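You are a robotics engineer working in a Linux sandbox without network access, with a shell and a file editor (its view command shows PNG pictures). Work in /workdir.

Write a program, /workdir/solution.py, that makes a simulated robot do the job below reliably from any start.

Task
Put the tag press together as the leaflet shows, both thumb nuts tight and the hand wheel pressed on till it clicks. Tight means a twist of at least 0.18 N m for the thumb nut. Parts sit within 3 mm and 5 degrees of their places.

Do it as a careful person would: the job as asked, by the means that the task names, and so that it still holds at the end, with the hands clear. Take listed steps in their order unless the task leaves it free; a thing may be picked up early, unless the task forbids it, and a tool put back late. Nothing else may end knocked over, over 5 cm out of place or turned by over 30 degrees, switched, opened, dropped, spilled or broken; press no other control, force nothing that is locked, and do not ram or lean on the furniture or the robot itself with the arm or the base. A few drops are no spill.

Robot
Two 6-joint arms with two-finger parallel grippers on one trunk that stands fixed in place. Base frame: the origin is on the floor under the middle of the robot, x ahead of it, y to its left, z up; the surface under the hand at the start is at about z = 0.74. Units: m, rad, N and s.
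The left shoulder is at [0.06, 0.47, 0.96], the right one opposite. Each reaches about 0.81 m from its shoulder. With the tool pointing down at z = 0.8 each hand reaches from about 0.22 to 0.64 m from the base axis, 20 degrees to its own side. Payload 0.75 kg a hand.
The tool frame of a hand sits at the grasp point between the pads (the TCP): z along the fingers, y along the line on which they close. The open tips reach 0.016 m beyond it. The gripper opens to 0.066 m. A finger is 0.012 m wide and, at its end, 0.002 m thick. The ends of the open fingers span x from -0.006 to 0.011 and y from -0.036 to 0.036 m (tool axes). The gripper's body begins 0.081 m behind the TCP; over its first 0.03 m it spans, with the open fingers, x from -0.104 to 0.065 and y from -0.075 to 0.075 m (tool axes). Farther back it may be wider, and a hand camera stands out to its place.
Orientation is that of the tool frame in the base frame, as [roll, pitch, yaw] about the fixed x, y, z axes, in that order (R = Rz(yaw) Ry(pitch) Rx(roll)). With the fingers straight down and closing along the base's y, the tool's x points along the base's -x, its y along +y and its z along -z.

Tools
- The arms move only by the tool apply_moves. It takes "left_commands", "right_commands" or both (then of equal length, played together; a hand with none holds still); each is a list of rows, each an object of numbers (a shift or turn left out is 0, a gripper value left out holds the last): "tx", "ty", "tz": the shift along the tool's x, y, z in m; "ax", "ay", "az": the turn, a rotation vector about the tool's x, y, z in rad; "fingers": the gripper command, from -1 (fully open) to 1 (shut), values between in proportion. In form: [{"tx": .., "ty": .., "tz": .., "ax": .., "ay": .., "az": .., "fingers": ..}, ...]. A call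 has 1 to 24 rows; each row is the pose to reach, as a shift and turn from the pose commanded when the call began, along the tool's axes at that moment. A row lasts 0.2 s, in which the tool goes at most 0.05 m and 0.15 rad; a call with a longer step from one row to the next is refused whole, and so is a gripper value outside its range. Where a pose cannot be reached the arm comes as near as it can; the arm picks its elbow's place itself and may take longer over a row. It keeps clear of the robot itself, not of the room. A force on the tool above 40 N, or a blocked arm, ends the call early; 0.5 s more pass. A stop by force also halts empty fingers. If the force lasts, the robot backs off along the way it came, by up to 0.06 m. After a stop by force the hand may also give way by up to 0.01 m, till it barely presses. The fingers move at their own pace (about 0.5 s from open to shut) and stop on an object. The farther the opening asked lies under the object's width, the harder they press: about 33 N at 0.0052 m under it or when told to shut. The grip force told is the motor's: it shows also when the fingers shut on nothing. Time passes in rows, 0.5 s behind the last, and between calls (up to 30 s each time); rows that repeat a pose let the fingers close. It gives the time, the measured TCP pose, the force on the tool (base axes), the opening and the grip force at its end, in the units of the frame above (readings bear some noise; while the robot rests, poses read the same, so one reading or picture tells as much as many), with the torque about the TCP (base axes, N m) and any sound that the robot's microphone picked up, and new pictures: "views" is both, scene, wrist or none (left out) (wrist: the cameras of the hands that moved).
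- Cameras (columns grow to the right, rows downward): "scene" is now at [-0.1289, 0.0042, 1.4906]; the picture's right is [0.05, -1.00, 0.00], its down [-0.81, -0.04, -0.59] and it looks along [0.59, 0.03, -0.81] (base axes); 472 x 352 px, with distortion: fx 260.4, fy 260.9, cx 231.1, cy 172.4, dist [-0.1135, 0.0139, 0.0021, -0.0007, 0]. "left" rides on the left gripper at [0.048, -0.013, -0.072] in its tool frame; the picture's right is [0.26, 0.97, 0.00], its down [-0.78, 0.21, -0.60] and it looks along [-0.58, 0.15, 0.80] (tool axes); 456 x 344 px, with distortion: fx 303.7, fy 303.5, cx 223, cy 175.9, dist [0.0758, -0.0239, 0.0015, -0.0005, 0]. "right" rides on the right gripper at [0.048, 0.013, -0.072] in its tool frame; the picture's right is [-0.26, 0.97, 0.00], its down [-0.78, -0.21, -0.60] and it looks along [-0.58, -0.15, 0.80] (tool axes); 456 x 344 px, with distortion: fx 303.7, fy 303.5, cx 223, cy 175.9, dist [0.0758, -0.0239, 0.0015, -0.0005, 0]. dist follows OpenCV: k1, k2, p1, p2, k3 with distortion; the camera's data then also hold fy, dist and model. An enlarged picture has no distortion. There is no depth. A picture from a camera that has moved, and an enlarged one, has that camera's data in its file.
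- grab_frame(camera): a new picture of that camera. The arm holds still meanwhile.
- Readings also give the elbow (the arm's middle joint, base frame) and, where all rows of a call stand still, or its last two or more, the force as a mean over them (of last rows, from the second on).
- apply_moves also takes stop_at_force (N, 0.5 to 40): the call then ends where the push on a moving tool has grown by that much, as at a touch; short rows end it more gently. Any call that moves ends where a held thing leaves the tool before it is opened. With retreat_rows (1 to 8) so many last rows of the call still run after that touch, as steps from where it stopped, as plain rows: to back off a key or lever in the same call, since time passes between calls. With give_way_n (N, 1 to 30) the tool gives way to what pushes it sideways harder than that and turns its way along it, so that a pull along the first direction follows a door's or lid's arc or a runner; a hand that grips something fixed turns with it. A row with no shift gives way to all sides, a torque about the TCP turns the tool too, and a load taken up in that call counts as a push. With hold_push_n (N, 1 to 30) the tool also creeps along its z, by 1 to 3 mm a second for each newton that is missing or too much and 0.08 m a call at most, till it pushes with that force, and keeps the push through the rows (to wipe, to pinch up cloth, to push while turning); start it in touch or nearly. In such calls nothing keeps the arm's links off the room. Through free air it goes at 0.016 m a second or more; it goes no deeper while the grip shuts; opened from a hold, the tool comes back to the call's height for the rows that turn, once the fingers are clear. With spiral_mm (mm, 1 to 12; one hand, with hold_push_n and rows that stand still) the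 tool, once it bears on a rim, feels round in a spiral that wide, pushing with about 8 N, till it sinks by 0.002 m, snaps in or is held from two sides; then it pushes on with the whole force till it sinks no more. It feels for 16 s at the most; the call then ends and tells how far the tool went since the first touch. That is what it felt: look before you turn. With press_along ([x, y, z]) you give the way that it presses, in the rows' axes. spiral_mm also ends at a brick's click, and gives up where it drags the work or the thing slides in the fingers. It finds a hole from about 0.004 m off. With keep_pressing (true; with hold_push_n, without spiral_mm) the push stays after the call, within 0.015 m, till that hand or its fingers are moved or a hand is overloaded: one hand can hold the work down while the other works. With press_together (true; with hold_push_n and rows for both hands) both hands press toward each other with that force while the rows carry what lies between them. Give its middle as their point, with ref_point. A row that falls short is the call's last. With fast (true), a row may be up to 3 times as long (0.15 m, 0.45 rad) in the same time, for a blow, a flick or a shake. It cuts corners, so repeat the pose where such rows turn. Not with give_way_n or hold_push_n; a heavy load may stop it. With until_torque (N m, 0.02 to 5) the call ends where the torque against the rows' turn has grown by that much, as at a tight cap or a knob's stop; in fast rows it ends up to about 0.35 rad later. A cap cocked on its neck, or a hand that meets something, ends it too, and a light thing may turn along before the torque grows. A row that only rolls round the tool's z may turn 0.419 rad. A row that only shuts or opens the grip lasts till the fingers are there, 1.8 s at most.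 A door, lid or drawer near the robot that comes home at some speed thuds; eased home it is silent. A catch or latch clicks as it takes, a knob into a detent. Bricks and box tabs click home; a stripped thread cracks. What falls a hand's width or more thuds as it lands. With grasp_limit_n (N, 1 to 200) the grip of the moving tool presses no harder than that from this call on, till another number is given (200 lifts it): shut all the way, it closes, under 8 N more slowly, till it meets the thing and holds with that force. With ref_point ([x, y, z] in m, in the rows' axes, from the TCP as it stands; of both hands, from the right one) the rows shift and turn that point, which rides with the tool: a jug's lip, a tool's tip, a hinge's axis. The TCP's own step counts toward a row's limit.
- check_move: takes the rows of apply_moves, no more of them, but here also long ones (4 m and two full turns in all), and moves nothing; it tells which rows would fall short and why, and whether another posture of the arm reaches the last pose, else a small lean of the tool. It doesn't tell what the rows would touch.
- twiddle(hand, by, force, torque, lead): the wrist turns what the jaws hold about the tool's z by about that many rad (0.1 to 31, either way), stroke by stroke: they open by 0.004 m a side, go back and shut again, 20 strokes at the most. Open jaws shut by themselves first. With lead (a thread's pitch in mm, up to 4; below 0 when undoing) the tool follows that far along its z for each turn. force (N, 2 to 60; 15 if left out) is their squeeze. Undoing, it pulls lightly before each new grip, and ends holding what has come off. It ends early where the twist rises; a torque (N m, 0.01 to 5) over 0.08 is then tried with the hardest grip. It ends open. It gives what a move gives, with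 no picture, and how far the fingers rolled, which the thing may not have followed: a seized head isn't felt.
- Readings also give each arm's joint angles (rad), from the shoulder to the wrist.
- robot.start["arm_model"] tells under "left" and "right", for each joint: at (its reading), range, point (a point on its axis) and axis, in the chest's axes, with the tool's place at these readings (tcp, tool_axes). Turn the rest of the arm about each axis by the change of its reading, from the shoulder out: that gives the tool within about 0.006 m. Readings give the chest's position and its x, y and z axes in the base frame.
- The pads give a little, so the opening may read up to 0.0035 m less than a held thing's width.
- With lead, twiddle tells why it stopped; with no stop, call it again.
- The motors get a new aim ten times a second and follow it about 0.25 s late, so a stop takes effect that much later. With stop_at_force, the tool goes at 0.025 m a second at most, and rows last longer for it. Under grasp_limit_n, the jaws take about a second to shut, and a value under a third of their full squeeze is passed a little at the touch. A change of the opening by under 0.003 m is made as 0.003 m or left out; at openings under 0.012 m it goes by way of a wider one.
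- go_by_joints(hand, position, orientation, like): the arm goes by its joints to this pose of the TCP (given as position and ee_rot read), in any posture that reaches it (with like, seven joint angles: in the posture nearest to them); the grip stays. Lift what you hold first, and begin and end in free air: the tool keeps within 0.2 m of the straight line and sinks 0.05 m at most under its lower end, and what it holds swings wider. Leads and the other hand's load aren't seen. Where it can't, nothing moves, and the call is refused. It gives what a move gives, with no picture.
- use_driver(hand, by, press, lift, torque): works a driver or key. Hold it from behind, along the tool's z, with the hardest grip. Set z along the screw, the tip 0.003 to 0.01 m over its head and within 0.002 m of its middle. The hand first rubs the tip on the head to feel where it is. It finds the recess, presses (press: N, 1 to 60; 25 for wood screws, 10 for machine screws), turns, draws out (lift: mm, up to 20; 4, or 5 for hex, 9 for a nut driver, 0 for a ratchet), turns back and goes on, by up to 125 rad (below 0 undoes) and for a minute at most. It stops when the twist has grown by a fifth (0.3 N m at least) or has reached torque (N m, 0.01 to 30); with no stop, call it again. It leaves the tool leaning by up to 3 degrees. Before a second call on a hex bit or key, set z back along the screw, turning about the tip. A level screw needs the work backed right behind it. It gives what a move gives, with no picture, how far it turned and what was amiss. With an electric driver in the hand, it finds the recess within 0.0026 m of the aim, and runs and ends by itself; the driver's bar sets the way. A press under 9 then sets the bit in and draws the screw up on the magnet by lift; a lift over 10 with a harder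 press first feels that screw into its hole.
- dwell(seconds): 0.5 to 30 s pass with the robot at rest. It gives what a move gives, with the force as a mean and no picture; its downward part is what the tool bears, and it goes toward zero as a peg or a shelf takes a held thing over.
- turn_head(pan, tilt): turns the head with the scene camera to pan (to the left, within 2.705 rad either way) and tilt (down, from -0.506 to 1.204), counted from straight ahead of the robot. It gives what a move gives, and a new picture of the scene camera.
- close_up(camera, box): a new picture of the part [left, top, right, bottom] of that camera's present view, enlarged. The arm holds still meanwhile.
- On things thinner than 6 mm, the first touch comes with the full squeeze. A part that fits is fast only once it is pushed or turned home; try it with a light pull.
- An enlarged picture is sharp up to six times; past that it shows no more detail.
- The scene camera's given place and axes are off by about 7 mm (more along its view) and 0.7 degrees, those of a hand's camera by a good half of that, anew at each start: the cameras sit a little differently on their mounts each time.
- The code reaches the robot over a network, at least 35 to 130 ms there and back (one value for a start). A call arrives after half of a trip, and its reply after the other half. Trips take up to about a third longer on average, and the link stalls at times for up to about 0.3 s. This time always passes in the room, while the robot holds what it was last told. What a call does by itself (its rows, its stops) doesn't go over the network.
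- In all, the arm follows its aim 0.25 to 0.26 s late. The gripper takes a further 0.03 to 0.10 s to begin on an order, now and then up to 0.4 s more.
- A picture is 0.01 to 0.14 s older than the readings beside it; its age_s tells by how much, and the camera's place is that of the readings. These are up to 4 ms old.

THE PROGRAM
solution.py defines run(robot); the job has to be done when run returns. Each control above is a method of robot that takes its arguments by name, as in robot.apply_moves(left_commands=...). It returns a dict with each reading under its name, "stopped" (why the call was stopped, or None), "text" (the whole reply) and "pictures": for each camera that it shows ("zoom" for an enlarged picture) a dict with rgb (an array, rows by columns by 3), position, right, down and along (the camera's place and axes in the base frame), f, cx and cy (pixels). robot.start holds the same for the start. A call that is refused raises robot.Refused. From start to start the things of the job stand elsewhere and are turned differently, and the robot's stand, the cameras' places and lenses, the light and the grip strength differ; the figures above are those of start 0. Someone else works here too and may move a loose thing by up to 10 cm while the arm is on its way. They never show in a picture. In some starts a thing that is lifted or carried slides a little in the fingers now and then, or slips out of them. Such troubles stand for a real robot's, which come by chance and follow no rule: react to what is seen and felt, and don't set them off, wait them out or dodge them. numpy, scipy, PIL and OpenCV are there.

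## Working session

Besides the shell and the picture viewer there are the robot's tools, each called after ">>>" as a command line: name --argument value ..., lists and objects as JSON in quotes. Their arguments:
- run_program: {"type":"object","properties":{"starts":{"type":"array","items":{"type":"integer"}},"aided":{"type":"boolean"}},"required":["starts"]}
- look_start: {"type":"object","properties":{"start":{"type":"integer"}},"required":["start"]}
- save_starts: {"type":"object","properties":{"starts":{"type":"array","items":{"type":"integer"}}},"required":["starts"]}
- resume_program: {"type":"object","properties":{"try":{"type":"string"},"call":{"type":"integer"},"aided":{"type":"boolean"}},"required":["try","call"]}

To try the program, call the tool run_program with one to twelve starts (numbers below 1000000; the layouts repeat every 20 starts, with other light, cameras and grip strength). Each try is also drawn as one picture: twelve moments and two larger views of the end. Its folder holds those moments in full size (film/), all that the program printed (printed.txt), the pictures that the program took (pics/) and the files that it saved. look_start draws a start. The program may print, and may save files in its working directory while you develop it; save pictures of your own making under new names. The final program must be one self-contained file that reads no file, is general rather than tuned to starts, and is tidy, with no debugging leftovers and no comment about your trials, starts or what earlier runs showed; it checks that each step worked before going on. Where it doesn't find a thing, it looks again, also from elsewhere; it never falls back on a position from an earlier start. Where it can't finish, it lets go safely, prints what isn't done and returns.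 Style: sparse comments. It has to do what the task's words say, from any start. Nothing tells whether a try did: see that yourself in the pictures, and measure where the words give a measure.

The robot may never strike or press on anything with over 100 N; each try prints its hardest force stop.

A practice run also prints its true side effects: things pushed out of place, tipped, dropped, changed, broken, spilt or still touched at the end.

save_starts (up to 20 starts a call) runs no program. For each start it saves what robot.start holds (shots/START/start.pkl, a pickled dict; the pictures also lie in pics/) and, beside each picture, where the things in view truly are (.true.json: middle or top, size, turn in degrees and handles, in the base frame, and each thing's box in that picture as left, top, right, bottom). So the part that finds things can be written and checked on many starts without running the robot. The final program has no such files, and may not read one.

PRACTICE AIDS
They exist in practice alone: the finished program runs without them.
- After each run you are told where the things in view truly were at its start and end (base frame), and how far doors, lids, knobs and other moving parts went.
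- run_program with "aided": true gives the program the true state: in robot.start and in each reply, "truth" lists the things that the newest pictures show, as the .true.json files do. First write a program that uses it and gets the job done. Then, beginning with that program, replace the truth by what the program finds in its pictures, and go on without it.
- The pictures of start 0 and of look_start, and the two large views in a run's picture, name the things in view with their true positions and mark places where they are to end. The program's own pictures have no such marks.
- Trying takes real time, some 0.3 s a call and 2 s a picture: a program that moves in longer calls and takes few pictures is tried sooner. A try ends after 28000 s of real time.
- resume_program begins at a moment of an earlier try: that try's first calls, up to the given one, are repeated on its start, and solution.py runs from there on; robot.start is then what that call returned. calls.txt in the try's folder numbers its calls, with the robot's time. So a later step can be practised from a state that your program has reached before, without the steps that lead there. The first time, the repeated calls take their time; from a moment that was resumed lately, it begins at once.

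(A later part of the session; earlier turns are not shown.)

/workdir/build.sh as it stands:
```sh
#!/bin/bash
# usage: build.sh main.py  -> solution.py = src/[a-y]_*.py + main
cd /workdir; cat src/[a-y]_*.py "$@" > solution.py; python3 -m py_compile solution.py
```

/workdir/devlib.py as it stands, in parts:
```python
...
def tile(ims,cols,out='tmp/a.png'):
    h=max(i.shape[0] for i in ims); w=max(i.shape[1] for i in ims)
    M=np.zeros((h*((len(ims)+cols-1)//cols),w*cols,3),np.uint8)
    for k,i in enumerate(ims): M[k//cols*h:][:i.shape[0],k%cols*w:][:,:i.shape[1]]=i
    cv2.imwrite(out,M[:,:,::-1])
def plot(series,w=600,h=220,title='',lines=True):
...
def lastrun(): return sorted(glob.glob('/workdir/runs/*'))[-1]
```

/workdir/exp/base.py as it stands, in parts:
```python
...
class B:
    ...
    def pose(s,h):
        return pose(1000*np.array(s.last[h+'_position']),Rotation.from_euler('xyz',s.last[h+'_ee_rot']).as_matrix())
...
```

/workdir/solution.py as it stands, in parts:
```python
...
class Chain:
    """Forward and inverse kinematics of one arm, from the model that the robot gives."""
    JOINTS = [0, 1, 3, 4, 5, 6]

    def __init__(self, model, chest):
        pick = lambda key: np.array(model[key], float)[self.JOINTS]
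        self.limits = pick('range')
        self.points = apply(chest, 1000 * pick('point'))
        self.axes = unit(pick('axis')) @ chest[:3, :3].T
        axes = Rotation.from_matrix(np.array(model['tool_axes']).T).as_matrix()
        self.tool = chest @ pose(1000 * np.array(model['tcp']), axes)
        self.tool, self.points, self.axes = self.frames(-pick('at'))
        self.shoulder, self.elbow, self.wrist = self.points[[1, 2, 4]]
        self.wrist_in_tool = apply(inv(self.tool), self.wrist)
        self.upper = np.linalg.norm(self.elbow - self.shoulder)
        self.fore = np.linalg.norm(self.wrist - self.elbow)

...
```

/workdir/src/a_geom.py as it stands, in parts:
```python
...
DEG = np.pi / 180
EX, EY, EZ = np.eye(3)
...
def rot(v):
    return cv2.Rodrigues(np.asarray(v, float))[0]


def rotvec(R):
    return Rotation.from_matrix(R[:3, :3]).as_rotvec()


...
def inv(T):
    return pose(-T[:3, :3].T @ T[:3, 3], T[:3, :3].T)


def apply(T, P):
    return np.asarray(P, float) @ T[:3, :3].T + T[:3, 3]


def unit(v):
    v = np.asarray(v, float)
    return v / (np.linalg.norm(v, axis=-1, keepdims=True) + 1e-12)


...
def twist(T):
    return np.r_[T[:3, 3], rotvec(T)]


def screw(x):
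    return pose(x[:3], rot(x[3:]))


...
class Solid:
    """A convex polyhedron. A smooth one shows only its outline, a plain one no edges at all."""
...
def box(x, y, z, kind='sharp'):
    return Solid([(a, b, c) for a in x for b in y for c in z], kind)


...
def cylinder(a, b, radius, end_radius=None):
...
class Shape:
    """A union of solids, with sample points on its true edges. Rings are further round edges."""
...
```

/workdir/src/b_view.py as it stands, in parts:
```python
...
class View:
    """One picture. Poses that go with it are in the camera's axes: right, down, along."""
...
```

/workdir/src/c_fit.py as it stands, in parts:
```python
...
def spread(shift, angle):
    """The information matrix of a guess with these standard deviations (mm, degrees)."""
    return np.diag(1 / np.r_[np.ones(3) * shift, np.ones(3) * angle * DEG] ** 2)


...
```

```bash
cd /workdir
cat > src/d_shapes.py <<'EOF'


# ---------------------------------------------------------------- the things, as drawn in the leaflet

SIDES = (-1, 1)
TABLE_HEIGHT, BOARD_THICKNESS = 740.0, 6.0
POST_TOP, STUD_TOP, STUD = 100.0, 121.5, np.array([20.0, -43.0])
SILL, REST, SHAFT = 23.8, 52.7, 4.9


def frame_shape():
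    arc = np.arange(4) * np.pi / 6
    solids = [Solid([(i * (82.8 + 1.8 * np.cos(u) * np.cos(v)), j * (59.8 + 1.8 * np.cos(u) * np.sin(v)),
                      6 + k * (4.2 + 1.8 * np.sin(u)))
                     for i in SIDES for j in SIDES for k in SIDES for u in arc for v in arc[::3]], 'smooth')]
    for j in SIDES:
        x, y = j * STUD
        solids += [box((-12.3, 12.3), (36 * j, 50 * j), (12, SILL)),
                   cylinder((x, y, POST_TOP), (x, y, STUD_TOP - 0.8), 3.8),
                   cylinder((x, y, STUD_TOP - 0.8), (x, y, STUD_TOP), 3.8, 3.0)]
        for i in SIDES:
            solids += [Solid([(i * x, j * y, z) for x in (12.3, 28) for y in (36, 50) for z in (12, 98.1)]
                             + [(i * x, j * y, POST_TOP) for x in (13.7, 28) for y in (37.4, 48.6)]),
                       box((34.2 * i, 81.5 * i), (20.2 * j, 33.2 * j), (12, REST)),
                       box((62 * i, 81.5 * i), (29.4 * j, 33.2 * j), (REST, 55.6))]
    return Shape(solids, pitch=2.5)


def flanges(z):
    return [box((12 * i, 16 * i), (7.3 * j, 10.2 * j), z) for i in SIDES for j in SIDES]


def bearing_shape():
    prongs = [Solid([(i * x, y, z) for x in (5.2, 12) for y in (-10.2, 10.2) for z in (-26, 23.8)]
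                    + [(i * x, y, 26) for x in (7.4, 12) for y in (-10.2, 10.2)]) for i in SIDES]
    return Shape(prongs + flanges((-26, 26)) + [box((-5.2, 5.2), (-10.2, 10.2), (-26, -16))], pitch=1.5)


def roller_shape(reach):
    return Shape([cylinder((0, -30, 0), (0, 30, 0), 14), cylinder((0, -reach, 0), (0, -30, 0), SHAFT),
                  cylinder((0, 30, 0), (0, 57, 0), SHAFT)], pitch=1.5)


def nut_shape():
    body = Solid([(14 * np.cos(a), 14 * np.sin(a), z) for a in np.arange(12) * np.pi / 6 for z in (-8, 8)])
    return Shape([body], [((0, 0, 8 * k), EZ, 4.3) for k in SIDES], pitch=1)


def wheel_shape():
    return Shape([cylinder((0, 0, -22), (0, 0, -6), 10), cylinder((0, 0, -6), (0, 0, 4.2), 27),
                  cylinder((0, 0, 4.2), (0, 0, 6), 27, 25.2)], [((0, 0, 6), EZ, 20)], pitch=1.5)


FRAME = frame_shape()
BOARD_X, BOARD_Y = (-155.0, 135.0), (-280.0, 280.0)
BOARD = Shape([box(BOARD_X, BOARD_Y, (-BOARD_THICKNESS, 0))], pitch=5)


# ---------------------------------------------------------------- the hand

PAD = np.array([2.9, 0.0, 8.0])
FULL_OPENING = 66.0


def finger_tip(side, width, kind):
    return Solid([(x, side * (width / 2 + 0.2 + y), 16 - 40 * d) for d in (0, 1)
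                  for x in (-2.1 - 13.1 * d, 7.9 + 10.7 * d) for y in (3.2 * d, 1.1 + 12.6 * d)], kind)


def finger_tips(width):
    shape = Shape([finger_tip(j, width, 'smooth') for j in SIDES], pitch=0.8)
    shape.rows = shape.rows[shape.rows[:, 2] > -4]
    return shape


def finger_solids(width):
    solids = []
    for j in SIDES:
        w = width / 2
        solids += [finger_tip(j, width, 'plain'),
                   Solid([(x, j * (w + y), -24) for x in (-15.2, 18.6) for y in (3.2, 17)]
                         + [(x, j * (w + y), -36) for x in (-19.5, 22) for y in (4.2, 23)]
                         + [(x, j * (w + y), -54) for x in (-26, 24) for y in (5.6, 27)], 'plain'),
                   Solid([(x, j * (w + y), z) for y in (5, 26.5)
                          for x, z in ((20, -33), (29, -39), (32.5, -46), (31, -53), (20, -58))], 'plain'),
                   box((-19, 25), (j * (w + 5.6), j * (w + 27)), (-80, -54), 'plain')]
    return solids


def palm_solids(camera):
    x, y, z = camera
    return [box((-21, 27), (-76, 76), (-110, -79), 'plain'), box((-30, 35), (-45, 45), (-110, -88), 'plain'),
            box((20, x + 15), (y - 12, y + 12), (z - 17, z + 7), 'plain'),
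            box((-106, -30), (-24, 24), (-145, -96), 'plain'), box((-32, 32), (-28, 28), (-215, -110), 'plain')]


def surface_points(solids, pitch):
    """Points on the solids' faces, about pitch apart."""
    out = []
    for s in solids:
        for a, b, c in s.points[s.faces]:
            n = int(max(np.linalg.norm(b - a), np.linalg.norm(c - a), np.linalg.norm(c - b)) / pitch * 2) + 1
            u, v = np.meshgrid(np.arange(n + 1), np.arange(n + 1))
            keep = u + v <= n
            out.append(a + np.outer(u[keep] / n, b - a) + np.outer(v[keep] / n, c - a))
    P = np.vstack(out)
    P = P[np.unique(np.round(P / pitch), axis=0, return_index=True)[1]]
    return np.vstack([P] + [s.points for s in solids])
EOF
cat > src/e_kin.py <<'EOF'


# ---------------------------------------------------------------- kinematics

def spin(axis, angles):
    """Rotations about one axis by many angles."""
    K = np.cross(np.eye(3), axis)
    a = np.asarray(angles, float)[..., None, None]
    return np.eye(3) + np.sin(a) * K + (1 - np.cos(a)) * (K @ K)


def angle_about(axis, a, b):
    return np.arctan2(np.cross(a, b) @ axis, (a * b).sum(-1) - (a @ axis) * (b @ axis))


class Chain:
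    """Forward and inverse kinematics of one arm, from the model that the robot gives."""
    JOINTS = [0, 1, 3, 4, 5, 6]

    def __init__(self, model, chest):
        given = {key: np.array(model[key], float)[self.JOINTS] for key in ('range', 'point', 'axis', 'at')}
        self.limits = given['range']
        self.points = apply(chest, 1000 * given['point'])
        self.axes = unit(given['axis']) @ chest[:3, :3].T
        axes = Rotation.from_matrix(np.array(model['tool_axes']).T).as_matrix()
        self.tool = chest @ pose(1000 * np.array(model['tcp']), axes)
        self.tool, self.points, self.axes = self.frames(-given['at'])
        self.shoulder, elbow, wrist = self.points[[1, 2, 4]]
        self.wrist = apply(inv(self.tool), wrist)
        self.upper, self.fore = elbow - self.shoulder, wrist - elbow
        self.length = np.linalg.norm(self.upper) + np.linalg.norm(self.fore)

    def frames(self, q):
        """The tool's pose, and each joint's point and axis."""
        T, points, axes = np.eye(4), [], []
        for p, a, angle in zip(self.points, self.axes, q):
            points.append(apply(T, p))
            axes.append(T[:3, :3] @ a)
            R = rot(a * angle)
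            T = T @ pose(p - R @ p, R)
        return T @ self.tool, np.array(points), np.array(axes)

    def forward(self, q):
        return self.frames(q)[0]

    def inverse(self, T):
        """Joint angles (elbow up, wrist bent down) for one pose or many, and the reach left over."""
        A = self.axes
        w = T[..., :3, :3] @ self.wrist + T[..., :3, 3] - self.shoulder
        stretch = np.linalg.norm(w, axis=-1)
        a, b = np.linalg.norm(self.upper), np.linalg.norm(self.fore)
        q0 = angle_about(A[0], np.cross(A[1], EZ), w)
        q2 = np.arccos(np.clip((stretch ** 2 - a * a - b * b) / (2 * a * b), -1, 1))
        q2 = q2 - angle_about(A[2], self.upper, self.fore)
        R = spin(A[0], q0)
        q1 = angle_about(A[1], self.upper + spin(A[2], q2) @ self.fore, (w[..., None, :] @ R)[..., 0, :])
        R = np.swapaxes(R @ spin(A[1], q1) @ spin(A[2], q2), -1, -2) @ T[..., :3, :3] @ self.tool[:3, :3].T
        q4 = np.arccos(np.clip((R @ A[5]) @ A[5], -1, 1))
        q3 = angle_about(A[3], spin(A[4], q4) @ A[5], R @ A[5])
        R = np.swapaxes(spin(A[3], q3) @ spin(A[4], q4), -1, -2) @ R
        return np.stack([q0, q1, q2, q3, q4, angle_about(A[5], A[4], R @ A[4])], -1), self.length - stretch
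EOF
cat > src/f_arm.py <<'EOF'


# ---------------------------------------------------------------- the arms

class Trouble(Exception):
    """A step went wrong in a way that another try may mend."""


class Slipped(Trouble):
    pass


class Arm:
    """One arm. Poses are true ones; joint angles are those of the readings."""
    # joint offsets, base, camera mount, sag of shoulder, elbow and wrist
    UNCERTAIN = np.r_[np.array([1, 1, 1, 2, 2, 3]) * DEG, 8, 8, 8, np.array([0.4, 0.4, 0.7]) * DEG,
                      5, 5, 5, np.full(3, 0.5 * DEG), np.full(4, 0.5 * DEG)]

    def __init__(self, robot, name):
        start = robot.start
        self.robot, self.name = robot, name
        self.side = 1 if name == 'left' else -1
        chest = pose(1000 * np.array(start['chest position']), np.array(start['chest axes']).T)
        self.chain = Chain(start['arm_model'][name], chest)
        self.read(start)
        self.command, self.fingers = self.reading, -1.0
        self.told_mount = inv(self.reading) @ View(start['pictures'][name]).told
        self.mount = self.told_mount
        self.errors, self.sightings, self.nudge = np.zeros(len(self.UNCERTAIN)), [], np.eye(4)
        self.lead = np.array([[-0.35, -1.1, -0.6, -0.3, -0.2, -0.45], [0.35, 0.45, 0.6, 0.15, 0.2, 0.45]]) * DEG
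        self.held, self.grip = None, None
        self._hands = {}

    def read(self, reply):
        get = lambda key: np.array(reply[f'{self.name}_{key}'], float)
        self.reading = pose(1000 * get('position'), Rotation.from_euler('xyz', get('ee_rot')).as_matrix())
        q, joints = self.chain.inverse(self.reading)[0], get('joint angles')[Chain.JOINTS]
        self.q = q if np.abs(q - joints).max() < 0.02 else joints
        self.width, self.force, self.moment = 1000 * float(get('width')), get('ft_force'), get('moment')
        self.reply = reply

    # calibration

    def bent(self, q, errors):
        _, points, axes = self.chain.frames(q)
        lever = np.cross(points[5] - points, -EZ)
        sag = (lever * axes).sum(1)[1:5] / [500, 300, 100, 100]
        return errors[:6] + np.r_[0, errors[18:] * sag, 0]

    def camera(self, q=None, errors=None):
        q = self.q if q is None else q
        nudge, errors = (self.nudge, self.errors) if errors is None else (np.eye(4), errors)
        return (nudge @ self.base(errors) @ self.chain.forward(q + self.bent(q, errors))
                @ self.told_mount @ screw(errors[12:18]))

    def base(self, errors):
        return pose(self.chain.shoulder) @ screw(errors[6:12]) @ pose(-self.chain.shoulder)

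    def tool(self, q=None):
        return self.camera(q) @ inv(self.mount)

    def rough_joints(self, T):
        """Joint angles for one tool pose or many, sag left out, and the reach left over."""
        e = self.errors
        q, spare = self.chain.inverse(inv(self.nudge @ self.base(e)) @ T @ self.mount
                                      @ inv(self.told_mount @ screw(e[12:18])))
        return q - e[:6], spare

    def joints(self, T):
        q = self.rough_joints(T)[0]
        return q + self.errors[:6] - self.bent(q + self.errors[:6] - self.bent(q, self.errors), self.errors)

    def calibrate(self, q, camera, info):
        """Takes in one measured camera pose; info is in the camera's axes."""
        floor = np.linalg.inv(spread(0.25, 0.12))
        weight = np.linalg.cholesky(np.linalg.inv(np.linalg.inv(info) + floor)).T
        self.sightings = [s for s in self.sightings if np.abs(s[0] - q).max() > 4 * DEG][-13:]
        self.sightings.append((q, inv(camera), weight))

        def misfit(x):
            return np.concatenate([w @ twist(back @ self.camera(q, x * self.UNCERTAIN))
                                   for q, back, w in self.sightings] + [x])

        x = self.errors / self.UNCERTAIN
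        for _ in range(2):
            r = misfit(x)
            J = np.array([misfit(x + d) - r for d in 1e-3 * np.eye(len(x))]).T / 1e-3
            x = x - np.linalg.lstsq(J, r, rcond=None)[0]
        self.errors = x * self.UNCERTAIN
        model = self.camera(q, self.errors)
        rest = np.linalg.solve(info + spread(0.4, 0.15), info @ twist(inv(model) @ camera))
        self.nudge = model @ screw(rest) @ inv(model)

    def hand(self, width=None):
        """The fingers' shape, the palm's shape, and points on both."""
        width = 2 * round((self.width if width is None else width) / 2)
        if width not in self._hands:
            fingers, palm = finger_solids(width), palm_solids(self.told_mount[:3, 3])
            self._hands[width] = Shape(fingers), Shape(palm), surface_points(fingers, 4), surface_points(palm, 9)
        return self._hands[width]

    # moving

    def send(self, commands, **options):
        """Plays commanded poses, each with its finger command, one row apiece."""
        for first in range(0, len(commands), 24):
            chunk, back, rows = commands[first:first + 24], inv(self.command), []
            for T, fingers in chunk:
                x = twist(back @ T) * [0.001, 0.001, 0.001, 1, 1, 1]
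                rows.append(dict(zip(('tx', 'ty', 'tz', 'ax', 'ay', 'az', 'fingers'), map(float, [*x, fingers]))))
            reply = self.robot.apply_moves(**{f'{self.name}_commands': rows}, **options)
            self.read(reply)
            self.command, self.fingers = chunk[-1]
            if reply['stopped']:
                self.command = self.reading
                return reply['stopped']
        return None

    def lead_for(self, step):
        """How far the command must run ahead of each joint to overcome its friction."""
        share = np.clip(step / (0.06 * DEG), -1, 1)
        return self.lead.mean(0) + share * (self.lead[1] - self.lead[0]) / 2

    def follow(self, path, pace=30.0, learn=True, **options):
        """Runs through joint angles, at most pace mm a row. Returns why it was stopped, if it was."""
        commands, last, start = [], self.q, self.q
        now = self.chain.inverse(self.command)[0]
        for q in path:
            lead = self.lead_for(q - last)
            x = twist(inv(self.chain.forward(last)) @ self.chain.forward(q))
            n = int(np.ceil(max(np.linalg.norm(x[:3]) / pace, np.abs(q - last).max() / min(0.13, pace / 200), 1)))
            commands += [self.chain.forward(last + (q - last) * (k + 1) / n + lead) for k in range(n)]
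            start, last = last, q
        rows, T = [], self.command
        for U in commands:
            x = twist(inv(T) @ U)
            n = int(max(np.linalg.norm(x[:3]) / 0.9 / 50, np.linalg.norm(x[3:]) / 0.9 / 0.15)) + 1
            rows += [(T @ screw(x * (k + 1) / n), self.fingers) for k in range(n)]
            T = U
        stopped = self.send(rows, **options)
        if learn and not stopped:
            step, lag = last - start, last + lead - self.q
            moved = (np.abs(step) > 0.15 * DEG) & ((self.q - start) * step > 0)
            for k, way in enumerate(SIDES):
                use = moved & (step * way > 0)
                self.lead[k, use] += 0.4 * (lag - self.lead[k])[use]
        return stopped
EOF
cat > exp/e3.py <<'EOF'

import pickle
DOWN=np.diag([-1.,1,-1])
def run(robot):
    rng=np.random.default_rng(0); out=[]
    D=lambda p,yaw=0,pitch=0:pose(p,rot(EZ*yaw*DEG)@rot(EY*pitch*DEG)@DOWN)
    L,R=Arm(robot,'left'),Arm(robot,'right')
    L.follow([L.joints(D((300,400,980)))])
    for k in range(24):
        a=R
        T=D(np.array((430,-60,900))+rng.uniform(-1,1,3)*[40,40,10],rng.uniform(-10,30),rng.uniform(-40,-15))
        if a.rough_joints(T)[1]<8: continue
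        q=a.joints(T); E=[]
        for i in range(6):
            q0=a.q.copy(); st=a.follow([q],pace=30 if i==0 else 2)
            E.append(twist(inv(T)@a.tool())); out.append((k,i,q0,q,a.q.copy(),a.chain.inverse(a.command)[0],E[-1],st))
        for i in range(3):
            T=pose((0,0,-8))@T; q=a.joints(T); q0=a.q.copy(); st=a.follow([q],pace=3)
            e=np.r_[a.tool()[:3,3]-T[:3,3],rotvec(a.tool()@inv(T))]; out.append((k,6+i,q0,q,a.q.copy(),a.chain.inverse(a.command)[0],e,st))
    print(a.lead/DEG)
    pickle.dump(out,open('log.pkl','wb'))
EOF
./build.sh exp/e3.py; python3 - <<'EOF'
from devlib import *
class R: start=pickle.load(open('shots/1/start.pkl','rb'))
for h in('left','right'):
    a=Arm(R,h); a.errors=np.random.randn(22)*a.UNCERTAIN; print(a.q, (a.joints(a.tool())-a.q)/DEG, len(a.hand()[2]),len(a.hand()[3]))
EOF
```

```text
[ 0.74  0.29  1.48 -0.    1.4   0.74] [ 0.  0. -0.  0.  0.  0.] 1776 1109
[ 0.88  0.13  1.27 -0.    1.76  0.87] [ 0.  0. -0.  0.  0.  0.] 1776 1109
```

>>> run_program --starts '[1]'

```text
start 1: the program ran to its end; ended at 234 s after 217 calls; force stops 0; side effects: none; picture: runs/007_start1/film.png
truly, at the start (base frame, m): forked bearing middle [0.366, 0.05, 0.772], turned 28.0 degrees; brass pressure block middle [0.474, -0.292, 0.755], turned 138.0 degrees; forked bearing middle [0.344, 0.156, 0.772], turned 52.0 degrees; brass pressure block middle [0.384, -0.317, 0.755], turned -168.0 degrees; black roller middle [0.415, 0.115, 0.76], turned 0.0 degrees; steel roller middle [0.475, 0.105, 0.76], turned 1.0 degrees; press bed plate middle [0.54, 0.122, 0.76], turned 0.0 degrees; press bridge middle [0.538, -0.22, 0.76], turned -90.0 degrees; thumb nut middle [0.317, -0.298, 0.754], turned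 127.0 degrees; thumb nut middle [0.325, -0.232, 0.754], turned 172.0 degrees; hand wheel middle [0.317, -0.108, 0.76], turned -110.0 degrees; tag press frame middle [0.45, -0.06, 0.807], turned -90.0 degrees; tag press board middle [0.44, -0.06, 0.748], turned -90.0 degrees; tea towel middle [0.643, 0.377, 0.762], its own corners [[0.779, 0.391, 0.741], [0.659, 0.439, 0.741], [0.516, 0.293, 0.741], [0.623, 0.431, 0.77]], 20% lying open; tag press leaflet middle [0.702, -0.048, 0.873], turned -90.0 degrees
truly, at the end (base frame, m): forked bearing middle [0.366, 0.05, 0.772], turned 28.0 degrees; brass pressure block middle [0.474, -0.292, 0.755], turned 138.0 degrees; forked bearing middle [0.344, 0.156, 0.772], turned 52.0 degrees; brass pressure block middle [0.384, -0.317, 0.755], turned -168.0 degrees; black roller middle [0.415, 0.115, 0.76], turned 0.0 degrees; steel roller middle [0.475, 0.105, 0.76], turned 1.0 degrees; press bed plate middle [0.54, 0.122, 0.76], turned 0.0 degrees; thumb nut middle [0.317, -0.298, 0.754], turned 127.0 degrees; thumb nut middle [0.325, -0.232, 0.754], turned 172.0 degrees; hand wheel middle [0.317, -0.108, 0.76], turned -110.0 degrees; tag press frame middle [0.45, -0.06, 0.807], turned -90.0 degrees; tag press board middle [0.44, -0.06, 0.748], turned -90.0 degrees; tag press leaflet middle [0.702, -0.048, 0.873], turned -90.0 degrees; tea towel middle [0.643, 0.377, 0.762], its own corners [[0.779, 0.391, 0.741], [0.659, 0.439, 0.741], [0.516, 0.293, 0.741], [0.623, 0.431, 0.77]], 20% lying open
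[[-0.32982438 -1.46606932  0.24236426 -0.14682232 -0.72060004  0.21143222]
 [ 0.2916153   0.1544004   1.08400512 -0.40791136 -0.39056618  0.33181424]]
```

```bash
cd /workdir; cat > a4.py <<'EOF'
from devlib import *
O=pickle.load(open(lastrun()+'/log.pkl','rb'))
for i in sorted({o[1] for o in O}):
    E=np.array([o[6] for o in O if o[1]==i]); J=np.array([o[4]-o[3] for o in O if o[1]==i])/DEG
    print(i,len(E),'pos rms',np.sqrt((E[:,:3]**2).mean(0)),'max',abs(E[:,:3]).max(0),'rot',np.sqrt((E[:,3:]**2).mean(0))/DEG,'joint rms',np.sqrt((J**2).mean(0)))
ims=[]
for j in range(6):
    X=np.array([(o[3]-o[2])[j] for o in O if o[1]>0])/DEG; Y=np.array([(o[4]-o[2])[j] for o in O if o[1]>0])/DEG; m=abs(X)<1
    ims.append(plot([(X[m],Y[m],0),([-.5,.5],[-.5,.5])],h=300,title=f'j{j} moved vs wanted'))
tile(ims,3)
EOF
python3 a4.py
```

```text
0 24 pos rms [1.54 1.21 1.74] max [3.29 2.74 4.34] rot [0.22 0.24 0.31] joint rms [0.16 0.29 0.4  0.28 0.33 0.38]
1 24 pos rms [1.37 1.15 1.52] max [2.83 3.77 5.18] rot [0.19 0.24 0.22] joint rms [0.1  0.2  0.32 0.28 0.23 0.28]
2 24 pos rms [1.34 0.76 1.47] max [3.98 1.71 5.64] rot [0.22 0.26 0.25] joint rms [0.09 0.17 0.22 0.21 0.24 0.3 ]
3 24 pos rms [1.17 0.87 1.  ] max [4.15 2.7  2.17] rot [0.21 0.23 0.18] joint rms [0.07 0.14 0.3  0.23 0.24 0.23]
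4 24 pos rms [1.07 0.72 0.97] max [2.16 1.95 3.14] rot [0.17 0.22 0.16] joint rms [0.07 0.11 0.19 0.22 0.22 0.2 ]
5 24 pos rms [1.35 0.74 1.44] max [5.3  2.04 5.38] rot [0.18 0.24 0.21] joint rms [0.05 0.11 0.31 0.23 0.19 0.26]
6 24 pos rms [0.68 0.89 1.38] max [1.48 2.4  2.75] rot [0.18 0.15 0.2 ] joint rms [0.05 0.18 0.33 0.25 0.3  0.33]
7 24 pos rms [0.82 0.71 1.36] max [2.19 1.29 3.56] rot [0.16 0.23 0.21] joint rms [0.05 0.18 0.28 0.27 0.22 0.3 ]
8 24 pos rms [0.77 0.78 1.37] max [1.55 1.61 5.3 ] rot [0.22 0.21 0.18] joint rms [0.04 0.18 0.26 0.32 0.23 0.34]
```

View /workdir/tmp/a.png

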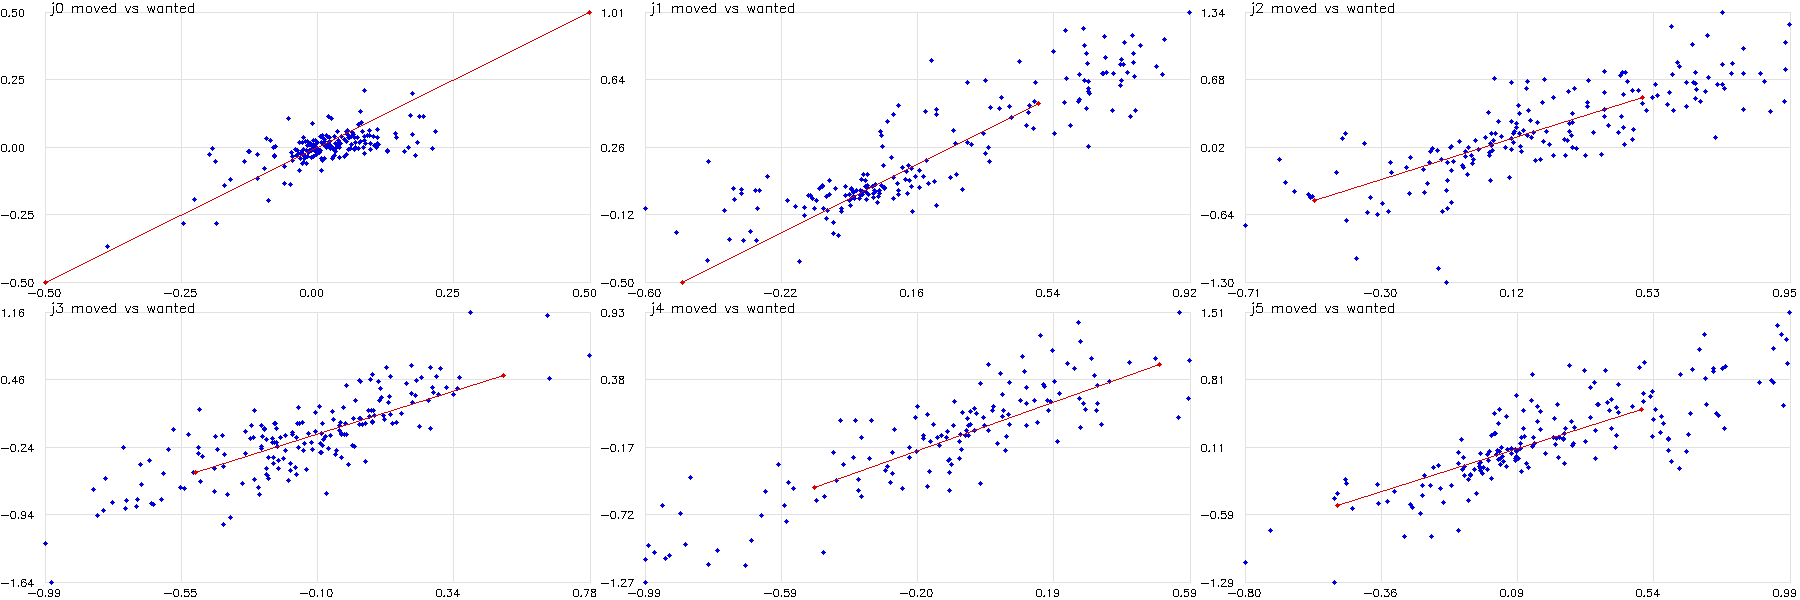

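```bash
cd /workdir && ls -la . src exp runs
```

```text
.:
total 136
drwxr-xr-x 10 agent agent  4096 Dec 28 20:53 .
drwxr-xr-x 22 root  root   4096 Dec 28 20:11 ..
drwxr-xr-x  2 agent agent  4096 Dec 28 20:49 __pycache__
-rw-r--r--  1 agent agent   846 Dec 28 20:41 a1.py
-rw-r--r--  1 agent agent  1549 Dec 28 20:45 a2.py
-rw-r--r--  1 agent agent   611 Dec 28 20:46 a3.py
-rw-r--r--  1 agent agent   619 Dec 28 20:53 a4.py
-rw-r--r--  1 agent agent  2780 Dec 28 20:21 ba0.py
-rwxr-xr-x  1 agent agent   164 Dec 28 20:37 build.sh
-rw-r--r--  1 agent agent  1635 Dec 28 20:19 dev0.py
-rw-r--r--  1 agent agent  1978 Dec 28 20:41 devlib.py
drwxr-xr-x  2 agent agent  4096 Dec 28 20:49 exp
-rw-r--r--  1 agent agent   949 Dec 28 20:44 m1.py
-rw-r--r--  1 agent agent  2385 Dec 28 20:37 m2.py
-rw-r--r--  1 agent agent  1291 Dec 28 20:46 m3.py
-rw-r--r--  1 agent agent   877 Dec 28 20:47 m4.py
-rw-r--r--  1 agent agent  2983 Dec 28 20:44 measure.py
-rw-r--r--  1 agent agent   558 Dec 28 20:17 montage.py
drwxr-xr-x  2 agent agent  4096 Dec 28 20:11 pics
drwxr-xr-x  9 agent agent  4096 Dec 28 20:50 runs
drwxr-xr-x 22 agent agent  4096 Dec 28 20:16 shots
-rw-r--r--  1 agent agent  1068 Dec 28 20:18 show_truth.py
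-rw-r--r--  1 agent agent 30731 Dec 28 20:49 solution.py
drwxr-xr-x  2 agent agent  4096 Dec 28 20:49 src
drwxr-xr-x  3 agent agent  4096 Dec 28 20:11 start0
drwxr-xr-x  2 agent agent  4096 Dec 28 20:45 tmp

exp:
total 24
drwxr-xr-x  2 agent agent 4096 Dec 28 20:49 .
drwxr-xr-x 10 agent agent 4096 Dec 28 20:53 ..
-rw-r--r--  1 agent agent 1288 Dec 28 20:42 base.py
-rw-r--r--  1 agent agent 2551 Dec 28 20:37 e1.py
-rw-r--r--  1 agent agent 1088 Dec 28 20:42 e2.py
-rw-r--r--  1 agent agent 1008 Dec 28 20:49 e3.py

runs:
total 36
drwxr-xr-x  9 agent agent 4096 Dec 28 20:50 .
drwxr-xr-x 10 agent agent 4096 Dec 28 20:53 ..
drwxr-xr-x  4 agent agent 4096 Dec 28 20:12 001_start0
drwxr-xr-x  4 agent agent 4096 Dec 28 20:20 003_start1
drwxr-xr-x  4 agent agent 4096 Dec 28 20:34 004_start1
drwxr-xr-x  4 agent agent 4096 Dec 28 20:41 005_start1
drwxr-xr-x  4 agent agent 4096 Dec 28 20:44 006_start14
drwxr-xr-x  4 agent agent 4096 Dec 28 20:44 006_start2
drwxr-xr-x  4 agent agent 4096 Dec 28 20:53 007_start1

src:
total 52
drwxr-xr-x  2 agent agent 4096 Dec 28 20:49 .
drwxr-xr-x 10 agent agent 4096 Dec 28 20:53 ..
-rw-r--r--  1 agent agent 6587 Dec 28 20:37 a_geom.py
-rw-r--r--  1 agent agent 4395 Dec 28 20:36 b_view.py
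-rw-r--r--  1 agent agent 4125 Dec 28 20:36 c_fit.py
-rw-r--r--  1 agent agent 4681 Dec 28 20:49 d_shapes.py
-rw-r--r--  1 agent agent 2878 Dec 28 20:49 e_kin.py
-rw-r--r--  1 agent agent 7057 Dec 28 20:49 f_arm.py
```

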